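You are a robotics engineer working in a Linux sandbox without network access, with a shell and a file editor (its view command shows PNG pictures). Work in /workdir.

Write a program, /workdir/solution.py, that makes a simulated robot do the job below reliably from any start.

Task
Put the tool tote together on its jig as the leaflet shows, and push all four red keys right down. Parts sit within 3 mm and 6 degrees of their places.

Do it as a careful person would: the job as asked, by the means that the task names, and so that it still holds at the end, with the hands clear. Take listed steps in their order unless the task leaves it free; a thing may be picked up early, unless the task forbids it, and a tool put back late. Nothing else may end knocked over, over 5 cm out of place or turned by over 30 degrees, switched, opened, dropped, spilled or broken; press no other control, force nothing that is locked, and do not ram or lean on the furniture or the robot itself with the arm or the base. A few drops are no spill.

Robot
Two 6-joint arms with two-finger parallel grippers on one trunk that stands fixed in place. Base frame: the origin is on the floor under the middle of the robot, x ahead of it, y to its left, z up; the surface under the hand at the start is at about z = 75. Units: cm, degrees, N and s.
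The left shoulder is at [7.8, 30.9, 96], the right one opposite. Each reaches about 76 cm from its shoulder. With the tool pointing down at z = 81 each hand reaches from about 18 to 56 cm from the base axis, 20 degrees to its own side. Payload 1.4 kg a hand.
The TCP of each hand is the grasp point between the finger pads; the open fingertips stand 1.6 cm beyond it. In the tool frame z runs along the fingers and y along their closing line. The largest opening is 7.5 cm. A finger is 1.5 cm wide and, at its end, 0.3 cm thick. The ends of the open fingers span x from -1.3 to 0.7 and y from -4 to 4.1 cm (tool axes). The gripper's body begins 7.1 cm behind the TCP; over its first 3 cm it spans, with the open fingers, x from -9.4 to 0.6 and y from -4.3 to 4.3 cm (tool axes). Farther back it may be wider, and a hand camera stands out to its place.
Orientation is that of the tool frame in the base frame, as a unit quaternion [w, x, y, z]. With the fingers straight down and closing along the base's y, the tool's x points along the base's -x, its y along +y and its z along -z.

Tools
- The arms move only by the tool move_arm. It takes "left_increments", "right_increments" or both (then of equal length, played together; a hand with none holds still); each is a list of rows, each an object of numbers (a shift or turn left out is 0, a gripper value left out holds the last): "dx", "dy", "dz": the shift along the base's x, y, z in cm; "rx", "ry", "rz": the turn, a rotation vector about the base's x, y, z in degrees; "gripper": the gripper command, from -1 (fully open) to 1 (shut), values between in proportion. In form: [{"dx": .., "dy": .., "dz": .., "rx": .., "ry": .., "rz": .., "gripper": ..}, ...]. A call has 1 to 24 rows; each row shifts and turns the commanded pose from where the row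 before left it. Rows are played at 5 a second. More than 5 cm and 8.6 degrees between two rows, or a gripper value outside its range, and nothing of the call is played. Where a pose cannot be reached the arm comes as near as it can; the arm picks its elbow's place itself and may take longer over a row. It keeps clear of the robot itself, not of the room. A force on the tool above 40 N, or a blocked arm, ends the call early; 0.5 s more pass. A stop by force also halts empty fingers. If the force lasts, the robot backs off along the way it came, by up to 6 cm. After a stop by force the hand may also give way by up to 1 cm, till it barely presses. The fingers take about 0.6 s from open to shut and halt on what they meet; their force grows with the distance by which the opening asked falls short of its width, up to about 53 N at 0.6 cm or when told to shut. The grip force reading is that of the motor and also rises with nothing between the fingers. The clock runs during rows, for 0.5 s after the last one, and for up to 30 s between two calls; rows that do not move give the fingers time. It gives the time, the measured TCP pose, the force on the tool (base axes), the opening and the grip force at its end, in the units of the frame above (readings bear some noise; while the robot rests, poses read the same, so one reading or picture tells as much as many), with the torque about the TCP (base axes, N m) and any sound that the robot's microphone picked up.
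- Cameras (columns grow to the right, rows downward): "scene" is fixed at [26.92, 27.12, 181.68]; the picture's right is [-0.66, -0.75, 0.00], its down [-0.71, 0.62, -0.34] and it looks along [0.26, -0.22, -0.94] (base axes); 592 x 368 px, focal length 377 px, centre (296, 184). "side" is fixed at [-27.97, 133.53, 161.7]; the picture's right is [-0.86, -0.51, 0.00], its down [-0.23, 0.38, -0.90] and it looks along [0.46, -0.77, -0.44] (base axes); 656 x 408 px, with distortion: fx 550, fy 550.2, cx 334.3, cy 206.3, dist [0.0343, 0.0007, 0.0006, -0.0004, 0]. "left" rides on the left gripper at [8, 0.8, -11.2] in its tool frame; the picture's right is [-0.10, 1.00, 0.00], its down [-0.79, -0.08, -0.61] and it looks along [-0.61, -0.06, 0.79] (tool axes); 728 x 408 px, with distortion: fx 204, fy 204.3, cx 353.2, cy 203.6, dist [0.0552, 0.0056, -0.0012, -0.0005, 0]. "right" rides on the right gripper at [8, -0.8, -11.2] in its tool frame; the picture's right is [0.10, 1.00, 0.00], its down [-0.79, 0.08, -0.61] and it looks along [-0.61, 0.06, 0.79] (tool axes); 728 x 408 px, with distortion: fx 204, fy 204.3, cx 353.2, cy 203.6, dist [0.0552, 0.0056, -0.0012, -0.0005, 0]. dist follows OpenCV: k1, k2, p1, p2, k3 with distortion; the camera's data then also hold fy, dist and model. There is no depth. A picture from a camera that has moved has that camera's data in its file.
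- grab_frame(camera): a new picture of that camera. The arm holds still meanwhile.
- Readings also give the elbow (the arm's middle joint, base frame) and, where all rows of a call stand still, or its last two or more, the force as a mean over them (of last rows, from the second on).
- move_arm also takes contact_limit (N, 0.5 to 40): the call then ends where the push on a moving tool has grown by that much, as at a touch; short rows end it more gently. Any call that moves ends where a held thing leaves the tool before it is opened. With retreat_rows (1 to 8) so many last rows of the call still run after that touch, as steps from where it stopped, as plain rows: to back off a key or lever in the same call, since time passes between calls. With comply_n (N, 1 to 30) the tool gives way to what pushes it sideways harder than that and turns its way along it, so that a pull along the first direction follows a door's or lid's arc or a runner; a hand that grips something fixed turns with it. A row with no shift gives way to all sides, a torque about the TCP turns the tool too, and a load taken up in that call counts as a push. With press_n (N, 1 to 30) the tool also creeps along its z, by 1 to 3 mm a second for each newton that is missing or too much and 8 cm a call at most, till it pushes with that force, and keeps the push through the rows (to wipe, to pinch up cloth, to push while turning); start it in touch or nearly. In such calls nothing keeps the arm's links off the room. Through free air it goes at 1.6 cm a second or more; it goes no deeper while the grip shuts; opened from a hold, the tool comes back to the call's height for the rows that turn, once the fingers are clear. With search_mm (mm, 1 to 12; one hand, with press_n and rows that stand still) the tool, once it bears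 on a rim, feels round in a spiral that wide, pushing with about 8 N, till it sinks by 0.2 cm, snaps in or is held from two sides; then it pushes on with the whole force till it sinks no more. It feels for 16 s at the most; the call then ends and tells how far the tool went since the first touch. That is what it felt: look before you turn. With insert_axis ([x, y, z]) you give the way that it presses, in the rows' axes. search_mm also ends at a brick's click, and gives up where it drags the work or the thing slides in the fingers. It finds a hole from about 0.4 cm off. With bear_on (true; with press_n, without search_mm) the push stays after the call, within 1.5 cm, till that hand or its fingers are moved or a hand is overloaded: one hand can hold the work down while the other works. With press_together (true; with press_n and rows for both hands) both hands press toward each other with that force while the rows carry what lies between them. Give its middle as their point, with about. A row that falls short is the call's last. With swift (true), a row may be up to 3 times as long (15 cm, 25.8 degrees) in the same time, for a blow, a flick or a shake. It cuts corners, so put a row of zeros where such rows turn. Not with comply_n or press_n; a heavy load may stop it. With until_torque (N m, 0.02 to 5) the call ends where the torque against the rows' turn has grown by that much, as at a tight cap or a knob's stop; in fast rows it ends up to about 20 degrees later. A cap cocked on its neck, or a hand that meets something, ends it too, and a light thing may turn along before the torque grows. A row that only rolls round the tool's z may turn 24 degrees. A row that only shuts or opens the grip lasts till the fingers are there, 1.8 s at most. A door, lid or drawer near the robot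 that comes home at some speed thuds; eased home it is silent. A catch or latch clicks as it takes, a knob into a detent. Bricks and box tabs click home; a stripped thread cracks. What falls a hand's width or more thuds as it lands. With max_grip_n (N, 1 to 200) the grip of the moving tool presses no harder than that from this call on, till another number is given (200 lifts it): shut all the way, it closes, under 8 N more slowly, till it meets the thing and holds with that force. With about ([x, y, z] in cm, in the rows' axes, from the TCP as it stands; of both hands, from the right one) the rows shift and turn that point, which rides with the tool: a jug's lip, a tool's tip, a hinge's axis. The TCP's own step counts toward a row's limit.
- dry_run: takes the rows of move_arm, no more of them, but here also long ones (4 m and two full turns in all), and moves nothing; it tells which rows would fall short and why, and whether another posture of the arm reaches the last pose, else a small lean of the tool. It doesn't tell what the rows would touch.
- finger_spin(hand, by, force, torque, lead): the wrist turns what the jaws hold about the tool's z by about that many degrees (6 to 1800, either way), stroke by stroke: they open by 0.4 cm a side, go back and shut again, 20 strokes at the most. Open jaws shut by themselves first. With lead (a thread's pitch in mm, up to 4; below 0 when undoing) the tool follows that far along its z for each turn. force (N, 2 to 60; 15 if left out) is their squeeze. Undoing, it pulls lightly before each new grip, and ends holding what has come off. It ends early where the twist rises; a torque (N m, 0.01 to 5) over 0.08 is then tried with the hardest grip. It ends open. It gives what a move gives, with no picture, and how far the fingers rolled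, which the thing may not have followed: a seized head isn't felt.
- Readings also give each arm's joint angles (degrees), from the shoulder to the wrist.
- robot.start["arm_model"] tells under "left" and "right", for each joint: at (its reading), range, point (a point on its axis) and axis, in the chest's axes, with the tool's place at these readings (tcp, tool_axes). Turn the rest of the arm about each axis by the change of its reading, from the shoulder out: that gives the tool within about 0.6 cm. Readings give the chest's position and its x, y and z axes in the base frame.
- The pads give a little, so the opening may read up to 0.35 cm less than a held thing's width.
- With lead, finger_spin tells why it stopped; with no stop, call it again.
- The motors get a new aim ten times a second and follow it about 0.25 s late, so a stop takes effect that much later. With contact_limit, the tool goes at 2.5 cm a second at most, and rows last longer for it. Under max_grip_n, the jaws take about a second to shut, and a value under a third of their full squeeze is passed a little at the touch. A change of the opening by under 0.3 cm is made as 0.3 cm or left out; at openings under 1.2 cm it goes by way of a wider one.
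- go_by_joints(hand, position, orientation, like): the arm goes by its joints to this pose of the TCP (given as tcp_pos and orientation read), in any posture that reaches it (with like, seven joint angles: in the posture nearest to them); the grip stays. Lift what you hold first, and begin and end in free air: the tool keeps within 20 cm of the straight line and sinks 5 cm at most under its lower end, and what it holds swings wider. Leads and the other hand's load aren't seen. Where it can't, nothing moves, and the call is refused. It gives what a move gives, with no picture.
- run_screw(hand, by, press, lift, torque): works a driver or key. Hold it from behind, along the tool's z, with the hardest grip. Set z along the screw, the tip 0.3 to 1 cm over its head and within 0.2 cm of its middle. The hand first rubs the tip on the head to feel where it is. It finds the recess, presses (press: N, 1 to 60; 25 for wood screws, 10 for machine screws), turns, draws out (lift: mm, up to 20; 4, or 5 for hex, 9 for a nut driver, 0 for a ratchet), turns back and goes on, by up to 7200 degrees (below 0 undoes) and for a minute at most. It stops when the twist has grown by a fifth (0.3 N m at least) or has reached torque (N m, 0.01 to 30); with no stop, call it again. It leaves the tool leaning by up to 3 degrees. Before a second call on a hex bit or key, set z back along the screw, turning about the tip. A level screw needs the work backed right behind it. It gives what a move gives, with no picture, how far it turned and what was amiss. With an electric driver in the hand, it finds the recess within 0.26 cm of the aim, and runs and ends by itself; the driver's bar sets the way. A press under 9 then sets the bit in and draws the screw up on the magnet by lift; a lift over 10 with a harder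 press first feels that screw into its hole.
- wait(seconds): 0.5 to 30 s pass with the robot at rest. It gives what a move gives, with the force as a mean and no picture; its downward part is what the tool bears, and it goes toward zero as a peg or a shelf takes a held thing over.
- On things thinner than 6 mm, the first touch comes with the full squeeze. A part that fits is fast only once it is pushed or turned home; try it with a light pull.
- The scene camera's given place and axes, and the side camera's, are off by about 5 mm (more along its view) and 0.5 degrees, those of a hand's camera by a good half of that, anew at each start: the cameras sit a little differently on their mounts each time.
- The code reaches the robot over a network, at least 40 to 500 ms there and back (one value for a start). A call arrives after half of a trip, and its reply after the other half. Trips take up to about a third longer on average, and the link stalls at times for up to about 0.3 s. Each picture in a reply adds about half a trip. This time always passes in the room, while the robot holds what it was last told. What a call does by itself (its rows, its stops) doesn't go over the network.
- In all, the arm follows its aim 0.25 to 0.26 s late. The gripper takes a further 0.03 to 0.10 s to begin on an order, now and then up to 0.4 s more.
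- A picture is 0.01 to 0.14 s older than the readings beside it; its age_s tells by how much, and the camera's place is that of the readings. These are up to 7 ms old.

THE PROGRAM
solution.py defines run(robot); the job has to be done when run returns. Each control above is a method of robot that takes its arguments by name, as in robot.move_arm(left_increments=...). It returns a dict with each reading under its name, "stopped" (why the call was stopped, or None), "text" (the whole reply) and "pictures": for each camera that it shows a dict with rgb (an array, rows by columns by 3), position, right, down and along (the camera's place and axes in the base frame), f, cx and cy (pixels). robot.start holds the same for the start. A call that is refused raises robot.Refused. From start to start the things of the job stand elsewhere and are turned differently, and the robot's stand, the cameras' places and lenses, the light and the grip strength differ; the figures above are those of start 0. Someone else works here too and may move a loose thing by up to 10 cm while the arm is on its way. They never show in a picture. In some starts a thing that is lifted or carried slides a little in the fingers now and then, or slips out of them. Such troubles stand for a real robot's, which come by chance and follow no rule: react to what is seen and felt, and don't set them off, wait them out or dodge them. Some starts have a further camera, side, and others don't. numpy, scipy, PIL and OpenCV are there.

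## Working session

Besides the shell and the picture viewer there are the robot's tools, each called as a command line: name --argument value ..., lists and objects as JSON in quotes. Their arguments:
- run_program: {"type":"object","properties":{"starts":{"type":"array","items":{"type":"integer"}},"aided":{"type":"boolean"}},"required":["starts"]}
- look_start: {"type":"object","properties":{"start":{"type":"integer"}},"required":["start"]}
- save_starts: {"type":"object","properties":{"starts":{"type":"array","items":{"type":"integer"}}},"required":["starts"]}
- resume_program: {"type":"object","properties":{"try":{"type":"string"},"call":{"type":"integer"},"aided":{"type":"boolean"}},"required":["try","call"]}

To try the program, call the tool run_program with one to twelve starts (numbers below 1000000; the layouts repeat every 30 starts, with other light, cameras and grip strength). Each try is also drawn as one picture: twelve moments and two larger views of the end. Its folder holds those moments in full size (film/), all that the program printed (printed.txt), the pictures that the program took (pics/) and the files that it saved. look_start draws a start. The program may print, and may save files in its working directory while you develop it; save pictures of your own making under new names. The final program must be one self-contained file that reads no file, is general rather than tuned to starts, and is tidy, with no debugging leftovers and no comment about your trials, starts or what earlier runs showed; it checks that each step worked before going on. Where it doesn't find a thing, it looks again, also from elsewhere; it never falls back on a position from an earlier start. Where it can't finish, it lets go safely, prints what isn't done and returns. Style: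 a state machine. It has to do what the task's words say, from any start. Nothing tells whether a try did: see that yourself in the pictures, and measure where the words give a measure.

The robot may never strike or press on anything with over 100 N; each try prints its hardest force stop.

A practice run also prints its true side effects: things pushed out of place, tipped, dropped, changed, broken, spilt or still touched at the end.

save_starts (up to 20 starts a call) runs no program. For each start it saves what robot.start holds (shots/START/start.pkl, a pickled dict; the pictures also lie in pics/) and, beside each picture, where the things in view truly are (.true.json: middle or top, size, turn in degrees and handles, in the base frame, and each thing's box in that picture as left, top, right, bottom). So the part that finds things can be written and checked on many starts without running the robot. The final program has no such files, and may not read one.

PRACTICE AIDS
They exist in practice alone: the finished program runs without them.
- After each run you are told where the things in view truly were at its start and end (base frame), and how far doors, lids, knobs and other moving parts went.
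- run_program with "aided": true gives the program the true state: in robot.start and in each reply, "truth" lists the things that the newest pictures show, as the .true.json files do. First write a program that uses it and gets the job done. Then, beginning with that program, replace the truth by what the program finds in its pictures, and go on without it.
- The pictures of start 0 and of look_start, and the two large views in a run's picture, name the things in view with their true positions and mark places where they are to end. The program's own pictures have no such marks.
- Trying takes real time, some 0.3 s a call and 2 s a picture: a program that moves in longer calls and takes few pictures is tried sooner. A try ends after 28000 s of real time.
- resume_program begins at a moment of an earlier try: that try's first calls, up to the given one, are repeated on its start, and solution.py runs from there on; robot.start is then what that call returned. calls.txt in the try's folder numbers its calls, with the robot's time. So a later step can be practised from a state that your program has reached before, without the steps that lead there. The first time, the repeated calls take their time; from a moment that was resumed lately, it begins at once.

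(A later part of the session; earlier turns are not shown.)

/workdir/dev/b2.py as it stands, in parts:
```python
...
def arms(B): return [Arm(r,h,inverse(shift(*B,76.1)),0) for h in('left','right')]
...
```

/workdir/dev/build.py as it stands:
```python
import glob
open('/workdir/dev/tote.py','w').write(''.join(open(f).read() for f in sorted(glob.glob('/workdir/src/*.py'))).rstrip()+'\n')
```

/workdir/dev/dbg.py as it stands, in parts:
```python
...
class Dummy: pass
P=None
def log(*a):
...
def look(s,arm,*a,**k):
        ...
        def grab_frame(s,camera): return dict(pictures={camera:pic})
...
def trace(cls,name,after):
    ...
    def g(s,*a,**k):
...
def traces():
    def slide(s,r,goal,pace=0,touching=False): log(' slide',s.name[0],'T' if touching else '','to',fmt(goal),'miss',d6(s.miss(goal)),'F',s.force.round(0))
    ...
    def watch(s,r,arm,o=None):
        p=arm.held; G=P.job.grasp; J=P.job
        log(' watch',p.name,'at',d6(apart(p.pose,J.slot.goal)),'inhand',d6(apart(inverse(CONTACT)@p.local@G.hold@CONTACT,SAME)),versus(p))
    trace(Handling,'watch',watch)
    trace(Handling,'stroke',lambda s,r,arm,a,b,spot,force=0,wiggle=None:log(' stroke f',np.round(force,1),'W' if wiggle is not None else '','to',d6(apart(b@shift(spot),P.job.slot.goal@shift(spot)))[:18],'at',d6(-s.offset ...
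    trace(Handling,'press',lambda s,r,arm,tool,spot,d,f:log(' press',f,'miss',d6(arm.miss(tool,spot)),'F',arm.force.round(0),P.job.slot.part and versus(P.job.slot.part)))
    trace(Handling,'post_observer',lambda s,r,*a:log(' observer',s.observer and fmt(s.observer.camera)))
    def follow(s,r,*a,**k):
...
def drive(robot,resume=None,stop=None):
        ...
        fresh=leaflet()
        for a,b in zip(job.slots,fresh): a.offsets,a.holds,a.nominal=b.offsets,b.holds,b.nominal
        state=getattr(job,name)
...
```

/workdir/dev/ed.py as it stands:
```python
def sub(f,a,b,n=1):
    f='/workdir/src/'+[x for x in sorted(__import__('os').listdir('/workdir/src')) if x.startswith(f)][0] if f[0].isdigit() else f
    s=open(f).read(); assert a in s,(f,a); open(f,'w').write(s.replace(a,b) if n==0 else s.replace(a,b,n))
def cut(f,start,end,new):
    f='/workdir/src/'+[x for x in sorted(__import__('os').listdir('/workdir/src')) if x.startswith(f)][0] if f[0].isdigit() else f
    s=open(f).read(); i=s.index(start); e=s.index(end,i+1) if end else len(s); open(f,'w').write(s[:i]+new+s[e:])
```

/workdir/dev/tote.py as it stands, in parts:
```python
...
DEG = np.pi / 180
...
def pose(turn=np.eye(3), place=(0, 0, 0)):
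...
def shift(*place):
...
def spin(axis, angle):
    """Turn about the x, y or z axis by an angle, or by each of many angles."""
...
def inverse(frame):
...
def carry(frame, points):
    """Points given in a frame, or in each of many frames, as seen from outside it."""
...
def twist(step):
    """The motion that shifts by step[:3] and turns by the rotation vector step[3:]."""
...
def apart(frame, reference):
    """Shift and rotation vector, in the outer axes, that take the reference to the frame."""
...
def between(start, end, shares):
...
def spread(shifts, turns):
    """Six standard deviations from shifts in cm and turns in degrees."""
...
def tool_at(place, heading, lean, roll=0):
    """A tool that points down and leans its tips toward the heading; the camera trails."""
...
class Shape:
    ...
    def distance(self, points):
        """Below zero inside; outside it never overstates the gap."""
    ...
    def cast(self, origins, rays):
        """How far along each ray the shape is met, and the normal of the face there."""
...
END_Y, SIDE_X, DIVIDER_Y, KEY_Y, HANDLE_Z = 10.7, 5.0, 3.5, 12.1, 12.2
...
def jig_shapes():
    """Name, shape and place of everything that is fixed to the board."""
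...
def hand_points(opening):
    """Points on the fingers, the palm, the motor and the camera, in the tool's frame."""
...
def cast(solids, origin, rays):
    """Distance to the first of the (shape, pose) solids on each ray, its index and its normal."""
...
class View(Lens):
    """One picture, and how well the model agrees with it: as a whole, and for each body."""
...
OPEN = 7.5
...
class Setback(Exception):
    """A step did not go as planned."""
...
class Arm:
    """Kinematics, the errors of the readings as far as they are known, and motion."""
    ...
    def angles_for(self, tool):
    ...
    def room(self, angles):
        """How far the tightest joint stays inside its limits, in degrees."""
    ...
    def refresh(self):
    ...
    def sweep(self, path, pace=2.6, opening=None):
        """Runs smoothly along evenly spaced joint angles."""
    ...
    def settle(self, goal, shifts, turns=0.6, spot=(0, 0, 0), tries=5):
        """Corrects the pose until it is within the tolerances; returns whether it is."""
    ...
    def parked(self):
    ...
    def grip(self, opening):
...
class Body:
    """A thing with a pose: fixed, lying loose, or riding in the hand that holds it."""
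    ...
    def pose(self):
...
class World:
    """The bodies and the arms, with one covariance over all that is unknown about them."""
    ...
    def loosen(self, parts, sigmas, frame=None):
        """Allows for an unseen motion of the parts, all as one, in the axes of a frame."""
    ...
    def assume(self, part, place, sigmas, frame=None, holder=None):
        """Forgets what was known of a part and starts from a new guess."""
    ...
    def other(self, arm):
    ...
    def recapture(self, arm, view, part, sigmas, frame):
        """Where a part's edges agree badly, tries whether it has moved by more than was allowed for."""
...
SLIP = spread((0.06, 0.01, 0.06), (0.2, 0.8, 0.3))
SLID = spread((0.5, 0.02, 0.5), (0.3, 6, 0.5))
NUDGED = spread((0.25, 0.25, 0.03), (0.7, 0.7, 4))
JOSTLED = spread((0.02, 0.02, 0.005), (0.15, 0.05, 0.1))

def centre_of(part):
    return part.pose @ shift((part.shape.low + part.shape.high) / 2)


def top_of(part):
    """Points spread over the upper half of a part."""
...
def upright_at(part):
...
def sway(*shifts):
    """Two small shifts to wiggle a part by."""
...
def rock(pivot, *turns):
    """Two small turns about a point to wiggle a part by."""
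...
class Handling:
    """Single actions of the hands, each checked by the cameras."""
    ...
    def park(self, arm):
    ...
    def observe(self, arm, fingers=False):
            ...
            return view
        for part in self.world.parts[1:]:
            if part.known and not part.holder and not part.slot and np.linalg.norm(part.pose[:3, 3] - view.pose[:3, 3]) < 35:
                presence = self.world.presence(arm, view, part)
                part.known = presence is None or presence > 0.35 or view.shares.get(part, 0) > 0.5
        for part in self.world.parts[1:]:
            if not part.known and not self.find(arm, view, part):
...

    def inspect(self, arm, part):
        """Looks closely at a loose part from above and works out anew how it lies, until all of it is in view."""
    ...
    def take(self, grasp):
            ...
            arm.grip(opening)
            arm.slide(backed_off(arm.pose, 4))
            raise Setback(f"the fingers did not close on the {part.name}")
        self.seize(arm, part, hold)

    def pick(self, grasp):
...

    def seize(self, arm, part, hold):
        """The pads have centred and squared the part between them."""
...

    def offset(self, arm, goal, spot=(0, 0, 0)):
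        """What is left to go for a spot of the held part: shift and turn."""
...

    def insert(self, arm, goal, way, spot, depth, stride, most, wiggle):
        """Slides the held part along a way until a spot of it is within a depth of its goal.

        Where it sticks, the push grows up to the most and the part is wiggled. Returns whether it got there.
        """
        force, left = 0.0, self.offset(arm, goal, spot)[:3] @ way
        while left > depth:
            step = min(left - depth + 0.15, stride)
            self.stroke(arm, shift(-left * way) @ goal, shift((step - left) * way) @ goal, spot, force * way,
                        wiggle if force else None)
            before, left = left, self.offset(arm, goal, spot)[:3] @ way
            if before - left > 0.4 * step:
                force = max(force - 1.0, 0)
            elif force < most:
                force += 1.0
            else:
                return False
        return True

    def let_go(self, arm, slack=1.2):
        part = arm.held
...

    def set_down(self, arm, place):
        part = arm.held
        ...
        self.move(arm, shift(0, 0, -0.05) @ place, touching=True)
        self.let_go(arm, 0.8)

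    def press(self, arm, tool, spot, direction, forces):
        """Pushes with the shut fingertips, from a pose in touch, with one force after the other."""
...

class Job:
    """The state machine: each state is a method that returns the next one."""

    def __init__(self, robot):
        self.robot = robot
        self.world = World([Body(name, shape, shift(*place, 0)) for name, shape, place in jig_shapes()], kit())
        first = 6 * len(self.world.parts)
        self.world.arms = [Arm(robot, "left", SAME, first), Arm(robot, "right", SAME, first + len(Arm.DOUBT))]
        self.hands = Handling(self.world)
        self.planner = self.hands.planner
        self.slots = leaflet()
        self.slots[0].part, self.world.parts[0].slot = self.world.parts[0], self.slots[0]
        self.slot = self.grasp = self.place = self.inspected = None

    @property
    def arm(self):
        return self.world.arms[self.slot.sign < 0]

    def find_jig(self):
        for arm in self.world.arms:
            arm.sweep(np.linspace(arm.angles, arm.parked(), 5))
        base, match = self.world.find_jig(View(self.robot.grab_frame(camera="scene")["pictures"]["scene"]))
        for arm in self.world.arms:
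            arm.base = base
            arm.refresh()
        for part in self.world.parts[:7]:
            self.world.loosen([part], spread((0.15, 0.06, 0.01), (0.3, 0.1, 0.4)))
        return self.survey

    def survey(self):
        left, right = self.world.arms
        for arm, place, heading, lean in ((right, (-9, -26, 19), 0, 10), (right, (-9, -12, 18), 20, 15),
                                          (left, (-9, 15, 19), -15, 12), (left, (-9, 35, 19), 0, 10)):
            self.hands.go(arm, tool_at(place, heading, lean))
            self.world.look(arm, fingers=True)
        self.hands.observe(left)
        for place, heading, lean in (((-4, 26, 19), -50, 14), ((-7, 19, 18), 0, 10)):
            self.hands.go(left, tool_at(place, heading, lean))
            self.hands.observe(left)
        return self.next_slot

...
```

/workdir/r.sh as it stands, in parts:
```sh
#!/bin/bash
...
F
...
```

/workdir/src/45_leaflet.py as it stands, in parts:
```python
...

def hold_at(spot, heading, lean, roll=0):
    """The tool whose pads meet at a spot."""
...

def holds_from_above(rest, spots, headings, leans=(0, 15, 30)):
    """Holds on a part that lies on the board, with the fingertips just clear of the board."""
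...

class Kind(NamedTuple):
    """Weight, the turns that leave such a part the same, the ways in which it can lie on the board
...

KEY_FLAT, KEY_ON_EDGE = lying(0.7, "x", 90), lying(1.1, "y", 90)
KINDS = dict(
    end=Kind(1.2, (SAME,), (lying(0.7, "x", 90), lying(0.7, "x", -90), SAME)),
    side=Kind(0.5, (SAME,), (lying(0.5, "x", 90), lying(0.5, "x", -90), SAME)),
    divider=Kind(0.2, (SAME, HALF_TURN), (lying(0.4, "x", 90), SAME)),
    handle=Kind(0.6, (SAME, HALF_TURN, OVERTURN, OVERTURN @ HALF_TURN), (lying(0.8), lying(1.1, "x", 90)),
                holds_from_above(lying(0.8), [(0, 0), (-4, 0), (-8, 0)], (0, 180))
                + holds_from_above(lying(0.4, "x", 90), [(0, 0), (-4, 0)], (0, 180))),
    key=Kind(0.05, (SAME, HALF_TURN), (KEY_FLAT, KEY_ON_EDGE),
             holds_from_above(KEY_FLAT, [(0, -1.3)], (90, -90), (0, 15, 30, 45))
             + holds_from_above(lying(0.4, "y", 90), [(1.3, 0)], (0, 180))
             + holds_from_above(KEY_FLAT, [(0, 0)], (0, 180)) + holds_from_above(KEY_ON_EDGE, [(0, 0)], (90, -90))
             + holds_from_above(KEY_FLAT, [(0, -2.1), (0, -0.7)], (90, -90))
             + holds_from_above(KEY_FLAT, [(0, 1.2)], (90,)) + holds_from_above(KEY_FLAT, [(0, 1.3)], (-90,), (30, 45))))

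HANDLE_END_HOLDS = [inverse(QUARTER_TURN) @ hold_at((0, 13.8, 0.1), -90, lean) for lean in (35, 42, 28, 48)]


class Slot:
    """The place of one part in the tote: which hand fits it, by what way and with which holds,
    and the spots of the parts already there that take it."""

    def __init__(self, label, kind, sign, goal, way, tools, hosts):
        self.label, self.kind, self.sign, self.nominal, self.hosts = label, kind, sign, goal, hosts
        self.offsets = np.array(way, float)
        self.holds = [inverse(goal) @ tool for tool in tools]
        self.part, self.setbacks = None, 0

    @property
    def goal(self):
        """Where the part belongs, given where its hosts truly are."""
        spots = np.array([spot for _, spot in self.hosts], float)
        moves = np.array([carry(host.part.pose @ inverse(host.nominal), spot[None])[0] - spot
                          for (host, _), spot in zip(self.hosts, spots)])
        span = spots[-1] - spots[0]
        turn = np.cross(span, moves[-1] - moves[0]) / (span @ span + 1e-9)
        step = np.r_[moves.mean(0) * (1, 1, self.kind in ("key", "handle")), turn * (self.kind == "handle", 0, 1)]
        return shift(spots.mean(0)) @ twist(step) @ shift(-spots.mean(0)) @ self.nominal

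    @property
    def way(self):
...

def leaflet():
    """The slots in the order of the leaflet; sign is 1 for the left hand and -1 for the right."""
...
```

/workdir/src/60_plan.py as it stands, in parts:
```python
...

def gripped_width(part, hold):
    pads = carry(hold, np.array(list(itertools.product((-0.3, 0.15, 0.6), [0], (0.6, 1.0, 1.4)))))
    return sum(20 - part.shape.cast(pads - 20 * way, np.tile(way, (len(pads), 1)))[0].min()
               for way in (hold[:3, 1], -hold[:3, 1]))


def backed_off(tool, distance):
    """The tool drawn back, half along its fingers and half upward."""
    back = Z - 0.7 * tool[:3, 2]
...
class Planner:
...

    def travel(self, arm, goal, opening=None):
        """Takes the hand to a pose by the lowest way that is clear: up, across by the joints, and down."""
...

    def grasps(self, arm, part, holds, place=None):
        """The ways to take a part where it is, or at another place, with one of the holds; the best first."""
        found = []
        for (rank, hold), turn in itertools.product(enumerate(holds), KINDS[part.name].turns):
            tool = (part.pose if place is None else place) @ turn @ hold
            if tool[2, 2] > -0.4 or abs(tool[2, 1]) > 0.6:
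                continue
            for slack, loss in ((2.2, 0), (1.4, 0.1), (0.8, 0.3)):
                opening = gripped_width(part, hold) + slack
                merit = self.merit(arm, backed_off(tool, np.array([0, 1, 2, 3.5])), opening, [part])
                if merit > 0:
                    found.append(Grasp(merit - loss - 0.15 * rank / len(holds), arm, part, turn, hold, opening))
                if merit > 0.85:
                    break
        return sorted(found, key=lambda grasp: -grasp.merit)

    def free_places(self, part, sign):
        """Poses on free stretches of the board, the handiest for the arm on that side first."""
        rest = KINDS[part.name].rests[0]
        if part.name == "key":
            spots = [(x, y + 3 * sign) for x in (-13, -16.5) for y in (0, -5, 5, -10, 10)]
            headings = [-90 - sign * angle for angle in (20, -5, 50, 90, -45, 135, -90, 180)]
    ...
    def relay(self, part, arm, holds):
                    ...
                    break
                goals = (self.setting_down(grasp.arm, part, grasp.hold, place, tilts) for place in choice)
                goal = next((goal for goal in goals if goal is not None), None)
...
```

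```bash
cd /workdir; cat > dev/e2.py <<'E'
from ed import *
cut('45','def holds_from_above','class Kind','''def holds_from_above(rest, spots, headings, leans=(0, 15, 30), skews=((0, 0),)):
    """Holds on a part that lies on the board, with the fingertips just clear of the board.

    A skew turns the fingers off the part's axes: about the vertical, and to the side."""
    return tuple(inverse(rest) @ shift(*spot, 0.2 + 0.6 * (np.cos(lean * DEG) + abs(np.sin(lean * DEG))) + 0.022 * abs(tilt))
                 @ spin("z", (heading + turn) * DEG) @ spin("x", tilt * DEG) @ hold_at((0, 0, 0), 0, lean)
                 for turn, tilt in skews for spot in spots for lean in leans for heading in headings)


def gripped_axis(hold):
    return np.abs(hold[:3, 1]).argmax()


def squared(hold):
    """The hold once the pads have centred and squared the part between them."""
    pads, axis = hold @ CONTACT, gripped_axis(hold)
    turn = Rotation.align_vectors(np.eye(3)[axis] * np.sign(pads[axis, 1]), pads[:3, 1])[0].as_matrix()
    return pose(turn @ pads[:3, :3], pads[:3, 3] * (np.arange(3) != axis)) @ inverse(CONTACT)


''')
cut('45','KEY_FLAT, KEY_ON_EDGE =',None,'''KEY_FLAT, KEY_ON_EDGE = lying(0.7, "x", 90), lying(1.1, "y", 90)
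ANY_LEAN, TURNED = (0, 15, 30, 45, -12), ((0, 0), (20, 0), (-20, 0))
SKEWED = TURNED + tuple(itertools.product((0, 20, -20), (14, -14)))
KINDS = dict(
    end=Kind(1.2, (SAME,), (lying(0.7, "x", 90), lying(0.7, "x", -90), SAME)),
    side=Kind(0.5, (SAME,), (lying(0.5, "x", 90), lying(0.5, "x", -90), SAME)),
    divider=Kind(0.2, (SAME, HALF_TURN), (lying(0.4, "x", 90), SAME)),
    handle=Kind(0.6, (SAME, HALF_TURN, OVERTURN, OVERTURN @ HALF_TURN), (lying(0.8), lying(1.1, "x", 90)),
                holds_from_above(lying(0.8), [(0, 0), (-4, 0), (-8, 0)], (0, 180))
                + holds_from_above(lying(0.4, "x", 90), [(0, 0), (-4, 0)], (0, 180))),
    key=Kind(0.05, (SAME, HALF_TURN), (KEY_FLAT, KEY_ON_EDGE),
             holds_from_above(KEY_FLAT, [(0, -1.3)], (90, -90), ANY_LEAN)
             + holds_from_above(lying(0.4, "y", 90), [(1.3, 0)], (0, 180), ANY_LEAN)
             + holds_from_above(KEY_FLAT, [(0, 0)], (0, 180), ANY_LEAN, TURNED)
             + holds_from_above(KEY_ON_EDGE, [(0, 0)], (90, -90), ANY_LEAN)
             + holds_from_above(KEY_FLAT, [(0, -2.1), (0, 1.2)], (90, -90), ANY_LEAN, SKEWED)))

HANDLE_END_HOLDS = [inverse(QUARTER_TURN) @ hold_at((0, 13.8, 0.1), -90, lean) for lean in (35, 42, 28, 48)]
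# How far from its place a part is at the most once it has been taken up by its hosts.
ENTRY = dict(end=4.2, key=1.8, side=7.3, divider=4.2, handle=24.5)


class Slot:
    """The place of one part in the tote: which hand fits it, by what way and with which holds,
    and the spots of the parts already there that take it."""

    def __init__(self, label, kind, sign, goal, way, tools, hosts):
        self.label, self.kind, self.sign, self.nominal, self.hosts = label, kind, sign, goal, hosts
        self.offsets = np.array(way, float)
        self.holds = [inverse(goal) @ tool for tool in tools]
        self.part, self.setbacks = None, 0

    @property
    def goal(self):
        """Where the part belongs, given where its hosts truly are."""
        spots = np.array([spot for _, spot in self.hosts], float)
        moves = np.array([carry(host.part.pose @ inverse(host.nominal), spot[None])[0] - spot
                          for (host, _), spot in zip(self.hosts, spots)])
        span = spots[-1] - spots[0]
        turn = np.cross(span, moves[-1] - moves[0]) / (span @ span + 1e-9)
        step = np.r_[moves.mean(0) * (1, 1, self.kind in ("key", "handle")), turn * (self.kind == "handle", 0, 1)]
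        return shift(spots.mean(0)) @ twist(step) @ shift(-spots.mean(0)) @ self.nominal

    @property
    def way(self):
        return shift(self.offsets) @ self.goal

    @property
    def inward(self):
        return -np.sign(self.offsets[-2]) * np.eye(3)[np.abs(self.offsets[-2]).argmax()]

    def short_by(self, part):
        """How far a part still has to slide in; infinite if it is not in line with its place."""
        offset = apart(self.goal, part.pose)
        along = offset[:3] @ self.inward
        in_line = np.linalg.norm(offset[:3] - along * self.inward) < 1 and np.linalg.norm(offset[3:]) < 15 * DEG
        return along if in_line and -1 < along < ENTRY[self.kind] + 5 else np.inf

    def has_taken(self, part):
        return self.short_by(part) < ENTRY[self.kind] + 0.25

    def is_met(self):
        """Whether the part sits in its place."""
        offset = apart(centre_of(self.part), self.goal @ inverse(self.part.pose) @ centre_of(self.part))
        return abs(offset[:3] @ self.inward) < 0.22 and np.linalg.norm(offset[:3]) < 0.6 and np.linalg.norm(offset[3:]) < 6 * DEG


'''+(lambda s:s[s.index('def leaflet'):])(open('/workdir/src/45_leaflet.py').read()))
cut('60','def gripped_width','def backed_off','''def gripped_width(part, hold):
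    hold = squared(hold)
    pads = carry(hold, np.array(list(itertools.product((-0.3, 0.15, 0.6), [0], (0.3, 0.65, 1.0, 1.4)))))
    return sum(20 - part.shape.cast(pads - 20 * way, np.tile(way, (len(pads), 1)))[0].min()
               for way in (hold[:3, 1], -hold[:3, 1]))


''')
cut('60','    def grasps','    def free_places','''    def grasps(self, arm, part, holds, place=None):
        """The ways to take a part where it is, or at another place, with one of the holds; the best first."""
        found = []
        for (rank, hold), turn in itertools.product(enumerate(holds), KINDS[part.name].turns):
            tool = (part.pose if place is None else place) @ turn @ hold
            if tool[2, 2] > -0.4 or abs(tool[2, 1]) > 0.6 or arm.room(arm.angles_for(tool)) < -2:
                continue
            for slack, loss in ((2.2, 0), (1.4, 0.1), (0.8, 0.3)):
                opening = gripped_width(part, hold) + slack
                if not 0 < opening <= OPEN or part.shape.distance(carry(hold, hand_points(opening))).min() < 0.18:
                    break
                merit = self.merit(arm, backed_off(tool, np.array([0, 1, 2, 3.5])), opening, [part])
                if merit > 0:
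                    found.append(Grasp(merit - loss - 0.2 * rank / len(holds), arm, part, turn, hold, opening))
                if merit > 0.85:
                    break
            if sum(grasp.merit > 0.85 for grasp in found) > 7:
                break
        return sorted(found, key=lambda grasp: -grasp.merit)

''')
sub('60','self.setting_down(grasp.arm, part, grasp.hold, place, tilts)','self.setting_down(grasp.arm, part, squared(grasp.hold), place, tilts)')
sub('60','opening = gripped_width(part, hold) + slack','opening = round(gripped_width(part, hold) + slack, 1)')
sub('60','''    def travel(self''','''    def withdraw(self, arm):
        """Raises an empty hand off whatever it is at."""
        rungs = self.ladder(arm, arm.pose, arm.opening, np.zeros((0, 3)))[0][:6]
        if len(rungs) > 1:
            arm.sweep(rungs, 0.8)

    def travel(self''')
s=open('/workdir/src/60_plan.py').read()
open('/workdir/src/60_plan.py','w').write(s.rstrip()+'''

    def plan(self, parts, arm, holds):
        """The best grasps on the parts, each with None, or with the place to set the part down at first."""
        plans = [(grasp, None) for part in parts for grasp in self.grasps(arm, part, holds)[:1]]
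        if not any(grasp.merit > 0.55 for grasp, _ in plans):
            plans += filter(None, (self.relay(part, arm, holds) for part in parts))
        return plans

    def obstacles(self, slot, shape):
        """The loose parts that lie where a part has to pass to get into its slot."""
        frames = np.concatenate([between(a, b, np.linspace(0, 1, 12)) for a, b in zip(slot.way, slot.way[1:])])
        swept = carry(frames, shape.outline).reshape(-1, 3)
        return [part for part in self.world.parts if part.known and not part.slot and not slot.has_taken(part)
                and part.shape.distance(carry(inverse(part.pose), swept)).min() < 0.7]
''')
cut('70','def centre_of','def top_of','')
sub('45','def hold_at','''def centre_of(part):
    return part.pose @ shift((part.shape.low + part.shape.high) / 2)


def hold_at''')
sub('70','''        for part in self.world.parts[1:]:
            if not part.known and not self.find(arm, view, part):
                continue
        return view
''','''        for kind in KINDS:
            lost = [part for part in self.world.parts if part.name == kind and not part.known]
            while lost and self.find(arm, view, lost[0]):
                lost.pop(0)
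        return view
''')
sub('70','''            arm.slide(backed_off(arm.pose, 4))
            raise Setback(f"the fingers did not close on the {part.name}")
        self.seize(arm, part, hold)
''','''            self.world.loosen([part], NUDGED, upright_at(part))
            raise Setback(f"the fingers did not close on the {part.name}")
        self.world.assume(part, arm.pose @ inverse(squared(inverse(part.pose) @ arm.pose)), SEIZED, arm.pose @ CONTACT, arm)
        arm.held, arm.width = part, arm.opening
''')
sub('70','SLIP = ','SEIZED = spread((0.05, 0.04, 0.05), (0.5, 0.5, 0.7))\nSLIP = ')
cut('70','    def seize','    def offset','''    def has_lost(self, arm):
        """Whether the part has slipped out of the fingers; if so, it counts as lost near the hand."""
        part = arm.held
        if part and arm.opening < arm.width - 0.5:
            part.local = part.pose
            arm.held, part.holder, part.known = None, None, False
        return part is not arm.held

    def watch(self, arm):
        """Measures how the part sits in the fingers."""
        part = arm.held
        if self.has_lost(arm):
            raise Setback(f"the {part.name} slipped out of the fingers")
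        for fitted in self.world.parts:
            if fitted.slot:
                self.world.loosen([fitted], JOSTLED)
        self.world.loosen([part], SLIP * (1 if self.observer else 0.3), arm.pose @ CONTACT)
        for _ in range(2):
            slid = [self.world.recapture(eye, self.observe(eye), part, SLID, arm.pose @ CONTACT)
                    for eye in (self.observer, arm) if eye]
            if not slid[-1]:
                break

''')
cut('70','    def insert','    def set_down','''    def insert(self, arm, goal, way, spot, depth, stride, most, wiggle):
        """Slides the held part along a way until a spot of it is within a depth of its goal, or it sticks fast.

        Where it sticks, the push grows up to the most and the part is wiggled.
        """
        force, left = 0.0, self.offset(arm, goal, spot)[:3] @ way
        while left > depth and force <= most:
            step = min(left - depth + 0.15, stride)
            self.stroke(arm, shift(-left * way) @ goal, shift((step - left) * way) @ goal, spot, force * way,
                        wiggle * min(0.8 + 0.2 * force, 1.6) if force else None)
            before, left = left, self.offset(arm, goal, spot)[:3] @ way
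            force = max(force - 1.0, 0) if before - left > 0.4 * step else force + 1.0

    def let_go(self, arm, slack=1.2):
        part = arm.held
        arm.grip(arm.width + slack)
        self.world.assume(part, part.pose, spread(0.15, 2), upright_at(part))
        arm.held = None

''')
sub('70','''        self.let_go(arm, 0.8)
''','''        self.let_go(arm, 0.8)
        self.planner.withdraw(arm)
''')
cut('80','class Job',None,'''class Job:
    """The state machine: each state is a method that returns the next one."""

    def __init__(self, robot):
        self.robot = robot
        self.world = World([Body(name, shape, shift(*place, 0)) for name, shape, place in jig_shapes()], kit())
        first = 6 * len(self.world.parts)
        self.world.arms = [Arm(robot, "left", SAME, first), Arm(robot, "right", SAME, first + len(Arm.DOUBT))]
        self.hands = Handling(self.world)
        self.planner = self.hands.planner
        self.slots = leaflet()
        self.slot = self.slots[0]
        self.slot.part, self.world.parts[0].slot = self.world.parts[0], self.slot
        self.place = self.inspected = None

    @property
    def arm(self):
        return self.world.arms[self.slot.sign < 0]

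    @property
    def carrier(self):
        return next((arm for arm in self.world.arms if arm.held), None)

    def step(self, state):
        try:
            return state()
        except (Setback, self.robot.Refused) as trouble:
            print(f"{self.slot.label}, {state.__name__}: {trouble}")
            self.slot.setbacks += 1
            if state == self.finish:
                return None
            if state == self.give_up:
                return self.finish
            if self.slot.setbacks > PATIENCE:
                return self.give_up
            return state if state in (self.find_jig, self.survey) else self.recover

    # -------- finding things

    def find_jig(self):
        for arm in self.world.arms:
            arm.sweep(np.linspace(arm.angles, arm.parked(), 5))
        cameras = [name for name in ("scene", "side") if name in self.robot.start["pictures"]]
        camera = cameras[self.slot.setbacks % len(cameras)]
        base, match = self.world.find_jig(View(self.robot.grab_frame(camera=camera)["pictures"][camera]))
        if match < 0.3:
            raise Setback("the jig is not to be seen")
        for arm in self.world.arms:
            arm.base = base
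            arm.refresh()
        for part in self.world.parts[:7]:
            self.world.loosen([part], spread((0.15, 0.06, 0.01), (0.3, 0.1, 0.4)))
        return self.survey

    def survey(self):
        """Looks the board over, which also tells how each arm differs from its readings."""
        left, right = self.world.arms
        for arm, place, heading, lean in ((right, (-9, -26, 19), 0, 10), (right, (-9, -12, 18), 20, 15),
                                          (left, (-9, 15, 19), -15, 12), (left, (-9, 35, 19), 0, 10)):
            self.hands.go(arm, tool_at(place, heading, lean))
            self.world.look(arm, fingers=True)
        self.hands.observe(left)
        for place, heading, lean in (((-4, 26, 19), -50, 14), ((-7, 19, 18), 0, 10)):
            self.hands.go(left, tool_at(place, heading, lean))
            self.hands.observe(left)
        return self.next_slot

    def next_slot(self):
        empty = [slot for slot in self.slots if slot.part is None]
        if not empty:
            return self.check_tote
        self.slot = empty[0]
        return self.fetch if all(part.known for part in self.world.parts) else self.search

    def search(self):
        """Looks for lost parts all over the board, beginning where they were last."""
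        last = next(part for part in self.world.parts if not part.known).pose[:2, 3]
        toward = (Z, Z - 0.4 * X, Z + 0.4 * Y, Z - 0.4 * Y)[self.slot.setbacks % 4]
        for spot in sorted(SEARCH_SPOTS, key=lambda spot: np.linalg.norm(spot - last) * last.any()):
            spots = np.array([(*spot, 1)]) + 4 * np.array([X, Y, -X, -Y, 0 * Z])
            self.hands.look_at(self.world.arms[spot[1] < -5], spots, toward, 22)
            if all(part.known for part in self.world.parts):
                break
        return self.fetch

    # -------- fetching a part

    def holds_for(self, slot):
        arm = self.world.arms[slot.sign < 0]
        return [hold for hold in slot.holds
                if self.planner.merit(arm, shift(slot.offsets) @ slot.nominal @ hold, 0.0, self.world.parts) > 0] or slot.holds

    def fetch(self):
        slot, arm = self.slot, self.arm
        parts = [part for part in self.world.parts if part.name == slot.kind and part.known and not part.slot]
        if not parts:
            raise Setback(f"no {slot.kind} is to be seen")
        if any(map(slot.has_taken, parts)):
            return self.regrip
        obstacles = self.planner.obstacles(slot, parts[0].shape)
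        if obstacles:
            later = next(other for other in self.slots if other.kind == obstacles[0].name and other.part is None)
            plans = [self.planner.relay(obstacles[0], self.world.arms[later.sign < 0], self.holds_for(later))]
        else:
            plans = self.planner.plan(parts, arm, self.holds_for(slot))
        if not any(plans):
            self.hands.inspect(self.world.arms[0], (obstacles or parts)[slot.setbacks % len(obstacles or parts)])
            raise Setback(f"no way to take the {(obstacles or parts)[0].name}")
        grasp, self.place = max(plans, key=lambda plan: plan[0].merit + 0.3 * (plan[0].part is self.inspected))
        if grasp.part is not self.inspected and (slot.setbacks or grasp.part.name in ("key", "handle")):
            self.hands.inspect(grasp.arm, grasp.part)
            self.inspected = grasp.part
            return self.fetch
        self.inspected = None
        self.hands.pick(grasp)
        return self.carry_over if self.place is None else self.relay

    def relay(self):
        self.hands.set_down(self.carrier, self.place)
        self.slot.setbacks += RELAY_COST
        return self.fetch

    def regrip(self):
        """Takes hold again of a part that is partly in."""
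        slot = self.slot
        part = next(part for part in self.world.parts if part.name == slot.kind and not part.slot and slot.has_taken(part))
        holds = HANDLE_END_HOLDS if slot.kind == "handle" else self.holds_for(slot)
        grasp = next((grasp for grasp in self.planner.grasps(self.arm, part, holds) if np.allclose(grasp.turn, SAME)), None)
        if grasp is None:
            raise Setback(f"no way to take the {part.name} again")
        self.hands.take(grasp)
        self.place = None
        return self.fitting()

    def carry_over(self):
        self.hands.go(self.arm, self.slot.way[0] @ inverse(self.arm.held.local))
        return self.fitting()

    # -------- fitting it

    def fitting(self):
        by_its_end = self.slot.kind == "handle" and inverse(self.arm.held.local)[0, 3] > 11
        return self.push_handle if by_its_end else getattr(self, "fit_" + self.slot.kind)

    def post_observer(self, spots, toward, distance, way=None):
        tools = (self.slot.way if way is None else way) @ inverse(self.arm.held.local)
        self.hands.post_observer(self.arm, tools, spots, toward, distance)
        self.hands.watch(self.arm)

    def line_up(self, offset, shifts, turns, spot):
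        """Brings the part to the mouth of its slot, unless it is in already."""
        if not self.slot.has_taken(self.arm.held):
            self.hands.bring(self.arm, shift(offset) @ self.slot.goal, shifts, turns, spot)

    def drive(self, depths, spot, stride, wiggle, aside=(0, 0, 0)):
        """Slides the part in, and checks at each depth short of its place that it has got there."""
        hands, arm, slot = self.hands, self.arm, self.slot
        for depth in depths:
            for attempt in range(2):
                most = 3 + slot.has_taken(arm.held) * min(3 * attempt + slot.setbacks, 6)
                hands.insert(arm, shift(aside) @ slot.goal, slot.inward, spot, depth, stride, most, wiggle)
                hands.watch(arm)
                if hands.offset(arm, slot.goal, spot)[:3] @ slot.inward < depth + 0.15:
                    break
            else:
                raise Setback(f"the {slot.kind} does not go in")

    def fit_end(self):
        s, mortise = self.slot.sign, (0, 0, 3.1)
        self.post_observer([(x, 15.2 * s, z) for x in (-4, 0, 4) for z in (4, 9)], (-0.4, -s, 0.7), 20)
        self.line_up((0, 5.6 * s, 0.4), 0.15, 1, mortise)
        self.line_up((0, 5.3 * s, 0.06), (0.08, 0.15, 0.06), 0.7, mortise)
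        self.drive((ENTRY["end"], 2.0, 0.05), mortise, 0.7, sway(0.2 * X, 0.15 * Z), 0.05 * Z)
        return self.release

    def fit_key(self):
        tip, wiggle = (0, 0, -2.6), sway(0.15 * X, 0.15 * Y)
        self.hands.watch(self.arm)
        self.line_up((0, 0.15 * self.slot.sign, 3.2), (0.1, 0.1, 0.15), 1.2, tip)
        self.drive([ENTRY["key"]], tip, 0.7, wiggle)
        self.hands.insert(self.arm, self.slot.goal, -Z, tip, 0.1, 0.7, 4, wiggle)
        self.hands.watch(self.arm)
        return self.release

    def fit_side(self):
        s, middle, wiggle = np.sign(self.slot.nominal[0, 3]), (0, 0, 0), sway(0.1 * X, 0.15 * Y)
        self.post_observer([(5 * s, y, z) for y in (-10, 9.9) for z in (12.5, 15)], (-1, 0.5, 1), 24)
        self.line_up((-0.15 * s, 0, 8.7), (0.1, 0.08, 0.2), 0.5, middle)
        self.drive((ENTRY["side"], 5.9), middle, 0.6, wiggle, -0.15 * s * X)
        self.drive((3, 0.05), middle, 0.6, wiggle)
        return self.release

    def fit_divider(self):
        y, middle = self.slot.nominal[1, 3], (0, 0, 0)
        self.post_observer([(x, y, z) for x in (-4.6, 4.6) for z in (9, 11)], (-1, -0.3, 1), 18)
        self.line_up((0, 0, 5.4), (0.08, 0.05, 0.15), 0.5, middle)
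        self.drive((ENTRY["divider"], 0.05), middle, 0.6, sway(0.1 * X, 0.2 * Y))
        return self.release

    def fit_handle(self):
        """Feeds the handle through the left end, as far as a hold at its middle allows."""
        tip, wiggle = (-15, 0, 0), sway(0.2 * X, 0.2 * Z)
        self.post_observer([(x, y, HANDLE_Z + z) for x, z in ((-1.2, 0), (0, 0.9)) for y in (12, 14, 17)], (-1, 0.3, 0.5), 20)
        self.line_up((0, 27, 0), (0.1, 0.2, 0.1), 0.7, tip)
        self.drive([ENTRY["handle"]], tip, 0.7, wiggle)
        self.drive((18, 13.2 - inverse(self.arm.held.local @ inverse(CONTACT))[0, 3]), tip, 1.5, wiggle)
        self.hands.let_go(self.arm)
        self.hands.review(self.arm)
        return self.regrip

    def push_handle(self):
        tip, wiggle = (-15, 0, 0), rock((0, END_Y, HANDLE_Z), 0.9 * DEG * X, 0.9 * DEG * Z)
        self.post_observer([(x, y, HANDLE_Z + z) for x, z in ((-1.2, 0), (0, 0.9)) for y in (-9.9, -8, -5)],
                           (-1, 0.3, 0.7), 18, shift(np.outer((12, 0), Y)) @ self.slot.goal)
        if self.slot.short_by(self.arm.held) > 3.7:
            self.drive([5.9], tip, 1.5, wiggle)
            self.hands.bring(self.arm, shift(0, 5.6, 0) @ self.slot.goal, (0.12, 0.3, 0.12), 1.5, tip)
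        self.drive((3.5, 0.03), tip, 0.7, wiggle)
        return self.release

    def release(self):
        part = self.arm.held
        self.hands.let_go(self.arm)
        part.slot, self.slot.part = self.slot, part
        self.hands.review(self.arm)
        return self.seat_key if part.name == "key" else self.check_fit

    def seat_key(self):
        """Pushes the key right down with the shut fingertips."""
        hands, arm, key, s = self.hands, self.arm, self.slot.part, self.slot.sign
        if not self.slot.has_taken(key):
            return self.check_fit
        corner, top = np.array([-0.4, 0, 1.5]), carry(key.pose, np.array([(0, 0, 2.6)]))[0]
        tools = [tool_at(top + (0, (1.15 * np.cos(lean * DEG) - 0.6) * s, 0), -90 * s, lean, 180) @ shift(-corner)
                 for lean in (8, 15, 22, 30, 40)]
        tool = max(tools, key=lambda tool: min(arm.room(arm.angles_for(shift(0, 0, 1.5) @ tool)), 2))
        arm.grip(0)
        arm.slide(shift(0, 0.3 * s, 1.5) @ tool)
        hands.observe(arm)
        arm.settle(shift(0, 0, 0.5) @ tool, 0.08, 1, corner)
        hands.observe(arm)
        hands.press(arm, tool, corner, -Z, min(12 + 6 * self.slot.setbacks, 30) * np.array([0, 0.2, 0.4, 0.7, 1, 1, 1, 0.6, 0.3, 0]))
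        self.world.loosen([key], spread((0.02, 0.02, 0.3), 0.5))
        hands.review(arm)
        return self.check_fit

    # -------- checking and making good

    def check_fit(self):
        slot, part = self.slot, self.slot.part
        for toward in (Z - X, Z - X + slot.sign * Y):
            if slot.is_met():
                break
            self.world.loosen([part], spread(0.15, 1))
            self.hands.look_at(self.arm, top_of(part), toward, 14 + 0.3 * np.ptp(top_of(part), axis=0).max())
        if not slot.is_met():
            slot.part = part.slot = None
            raise Setback(f"the {slot.label} is not in its place")
        return self.next_slot

    def check_tote(self):
        for part in self.world.parts:
            self.world.loosen([part], spread(0.05, 0.5))
        for arm in self.world.arms:
            spots = np.array(list(itertools.product((-5, 5), np.array([0, 13]) * arm.sign, (6, 15))))
            self.hands.look_at(arm, spots, Z - X + arm.sign * Y, 24)
        raised = [slot for slot in self.slots if slot.kind == "key" and not slot.is_met() and slot.setbacks < 2]
        if not raised:
            return self.finish
        self.slot = raised[0]
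        self.slot.part.slot = self.slot.part = None
        raise Setback("it has come up")

    def recover(self):
        """Goes on from what the hands hold and the cameras show."""
        hands, slot, arm = self.hands, self.slot, self.carrier
        if arm is None or hands.has_lost(arm):
            for arm in self.world.arms:
                if carry(arm.pose, hand_points(arm.opening))[:, 2].min() < 16:
                    hands.review(arm)
            return self.check_fit if slot.part and slot.hosts else self.next_slot
        hands.watch(arm)
        if self.place is not None:
            self.place = self.resting_place(arm)
            return self.relay
        if np.isfinite(slot.short_by(arm.held)):
            if slot.has_taken(arm.held) or slot.setbacks % 4 < 3:
                return self.fitting()
            hands.move(arm, slot.way[-2])
        if slot.setbacks % 4 < 3:
            return self.carry_over
        self.place = self.resting_place(arm)
        return self.relay

    def resting_place(self, arm):
        places = (self.planner.setting_down(arm, arm.held, inverse(arm.held.local), place, (0, 48, -48))
                  for place in self.planner.free_places(arm.held, arm.sign))
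        place = next((place for place in places if place is not None), None)
        if place is None:
            raise Setback(f"no place to put the {arm.held.name} down")
        return place

    def give_up(self):
        arm = self.carrier
        if arm and not self.hands.has_lost(arm) and not self.slot.has_taken(arm.held):
            self.hands.set_down(arm, self.resting_place(arm))
        return self.finish

    def finish(self):
        if self.carrier:
            self.hands.let_go(self.carrier)
        undone = [slot.label for slot in self.slots[1:] if slot.part is None or not slot.is_met()]
        print("Not done: " + ", ".join(undone) if undone else "The tote is together, with all four keys down.")
        for arm in sorted(self.world.arms, key=lambda arm: -arm.pose[2, 3]):
            self.hands.park(arm)
        return None


def run(robot):
    job = Job(robot)
    state = job.find_jig
    while state:
        state = job.step(state)
''')
sub('80','def kit','''# Setbacks that are borne for one part; setting a part down to take it anew counts as a share of one.
PATIENCE, RELAY_COST = 10, 0
SEARCH_SPOTS = np.array([(-5, 28), (-15, 28), (-13, 14), (-3, 41), (-15, 42), (8, 41), (7, 25), (0, 17), (-14, 0),
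                         (0, 0), (10, 8), (10, -10), (-12, -16), (2, -20), (-12, -34), (4, -36)])


def kit''')
sub('80','''        self.slot.setbacks += RELAY_COST
''','''        self.slot.relays += 1
        if self.slot.relays > PATIENCE:
            raise Setback("the part keeps lying badly")
''')
sub('80','''# Setbacks that are borne for one part; setting a part down to take it anew counts as a share of one.
PATIENCE, RELAY_COST = 10, 0''','''# Setbacks that are borne for one part.
PATIENCE = 10''')
sub('45','self.part, self.setbacks = None, 0','self.part, self.setbacks, self.relays = None, 0, 0')
sub('70','''    def inspect(self''','''    def look_at(self, arm, spots, toward, distance):
        tool = self.planner.vantage(arm, spots, toward, distance)
        if tool is not None:
            self.go(arm, tool, OPEN)
            self.observe(arm)

    def review(self, arm):
        """Draws an empty hand back, and looks at what it has left behind."""
        self.planner.withdraw(arm)
        for eye in filter(None, (arm, self.observer)):
            self.observe(eye)

    def inspect(self''')
sub('/workdir/dev/dbg.py',"p=arm.held; G=P.job.grasp; J=P.job","p=arm.held; J=P.job")
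sub('/workdir/dev/dbg.py',"@p.local@G.hold@CONTACT,SAME))","@p.local@getattr(P,'hold',inverse(p.local))@CONTACT,SAME))")
sub('/workdir/dev/dbg.py',"    trace(Handling,'watch',watch)","""    trace(Handling,'watch',watch)
    def take(s,r,g): P.hold=squared(g.hold); log(' took',g.arm.name,g.part.name,'merit %.2f'%g.merit,'open',g.opening,[i for i,h in enumerate(KINDS[g.part.name].lifts) if h is g.hold])
    trace(Handling,'take',take)
    tote.print=lambda *a:(log('##',*a),print(*a))""")
sub('/workdir/dev/dbg.py',"a.offsets,a.holds,a.nominal=b.offsets,b.holds,b.nominal","a.offsets,a.holds,a.nominal,a.relays=b.offsets,b.holds,b.nominal,0")
E
cd dev; python e2.py; cd ..; python dev/build.py
sed -i 's/    plans=\[(g,None) for p in parts.*/    plans=pl.plan(parts,arm,holds)/; /if not any(g.merit>.4/d' dev/c8.py
export OMP_NUM_THREADS=1; (python dev/c8.py 4 7 11 13 17 > /tmp/a.txt 2>&1 &  python dev/c8.py 19 24 25 27 29 > /tmp/b.txt 2>&1; wait); cat /tmp/a.txt /tmp/b.txt
```

```text
4 (-10,24)D:0.9 (-18,26)R0:1.0 (-1,41)D:1.0 (-6,37)R21:1.0 (-6,22)R48:0.8 7s
7 (-20,20)R0:1.0 (-15,24)D:0.8 (2,46)D:1.0 (-16,31)R8:1.0 (-7,28)R21:0.1 8s
11 (-14,22)D:0.9 (-5,25)R1:1.0 (-6,41)D:1.0 (-3,34)R0:1.0 (-11,10)R8:1.0 6s
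13 (-15,29)R2:1.0 (-18,18)R1:1.0 (-1,41)D:1.0 (-7,33)R20:0.7 (-7,25)R181:0.4 11s
17 (-17,16)R2:1.0 (-20,23)R1:1.0 (5,48)R12:0.6 (-5,36)R20:1.0 (-7,26)R21:0.6 10s
19 clear (-6,19)R44:0.6 (-16,34)D:1.0 (-3,27)R0:1.0 (-2,46)D:1.0 (-10,24)D:0.9 (-6,19)R44:0.7 8s
24 (-13,34)R23:1.0 (-6,24)R70:0.8 (-8,44)D:1.0 (-10,15)R31:1.0 (-6,28)R72:0.9 17s
25 clear (-2,18)R131:0.4 (-5,35)D:0.7 (-4,26)R71:0.9 (-1,47)D:0.8 (-2,18)R232:0.7 (-13,28)R27:0.5 12s
27 (-18,23)D:1.0 (-16,36)R0:1.0 (-1,41)D:1.0 (-15,30)D:1.0 (-7,25)R31:1.0 4s
29 clear (-6,20)R150:0.8 (-6,20)R21:1.0 (-16,26)R37:1.0 (-1,41)D:1.0 (-8,45)D:1.0 (-14,31)R73:0.9 11s
```

```bash
cd /workdir; ./r.sh - -
```

```text
(no output)
```

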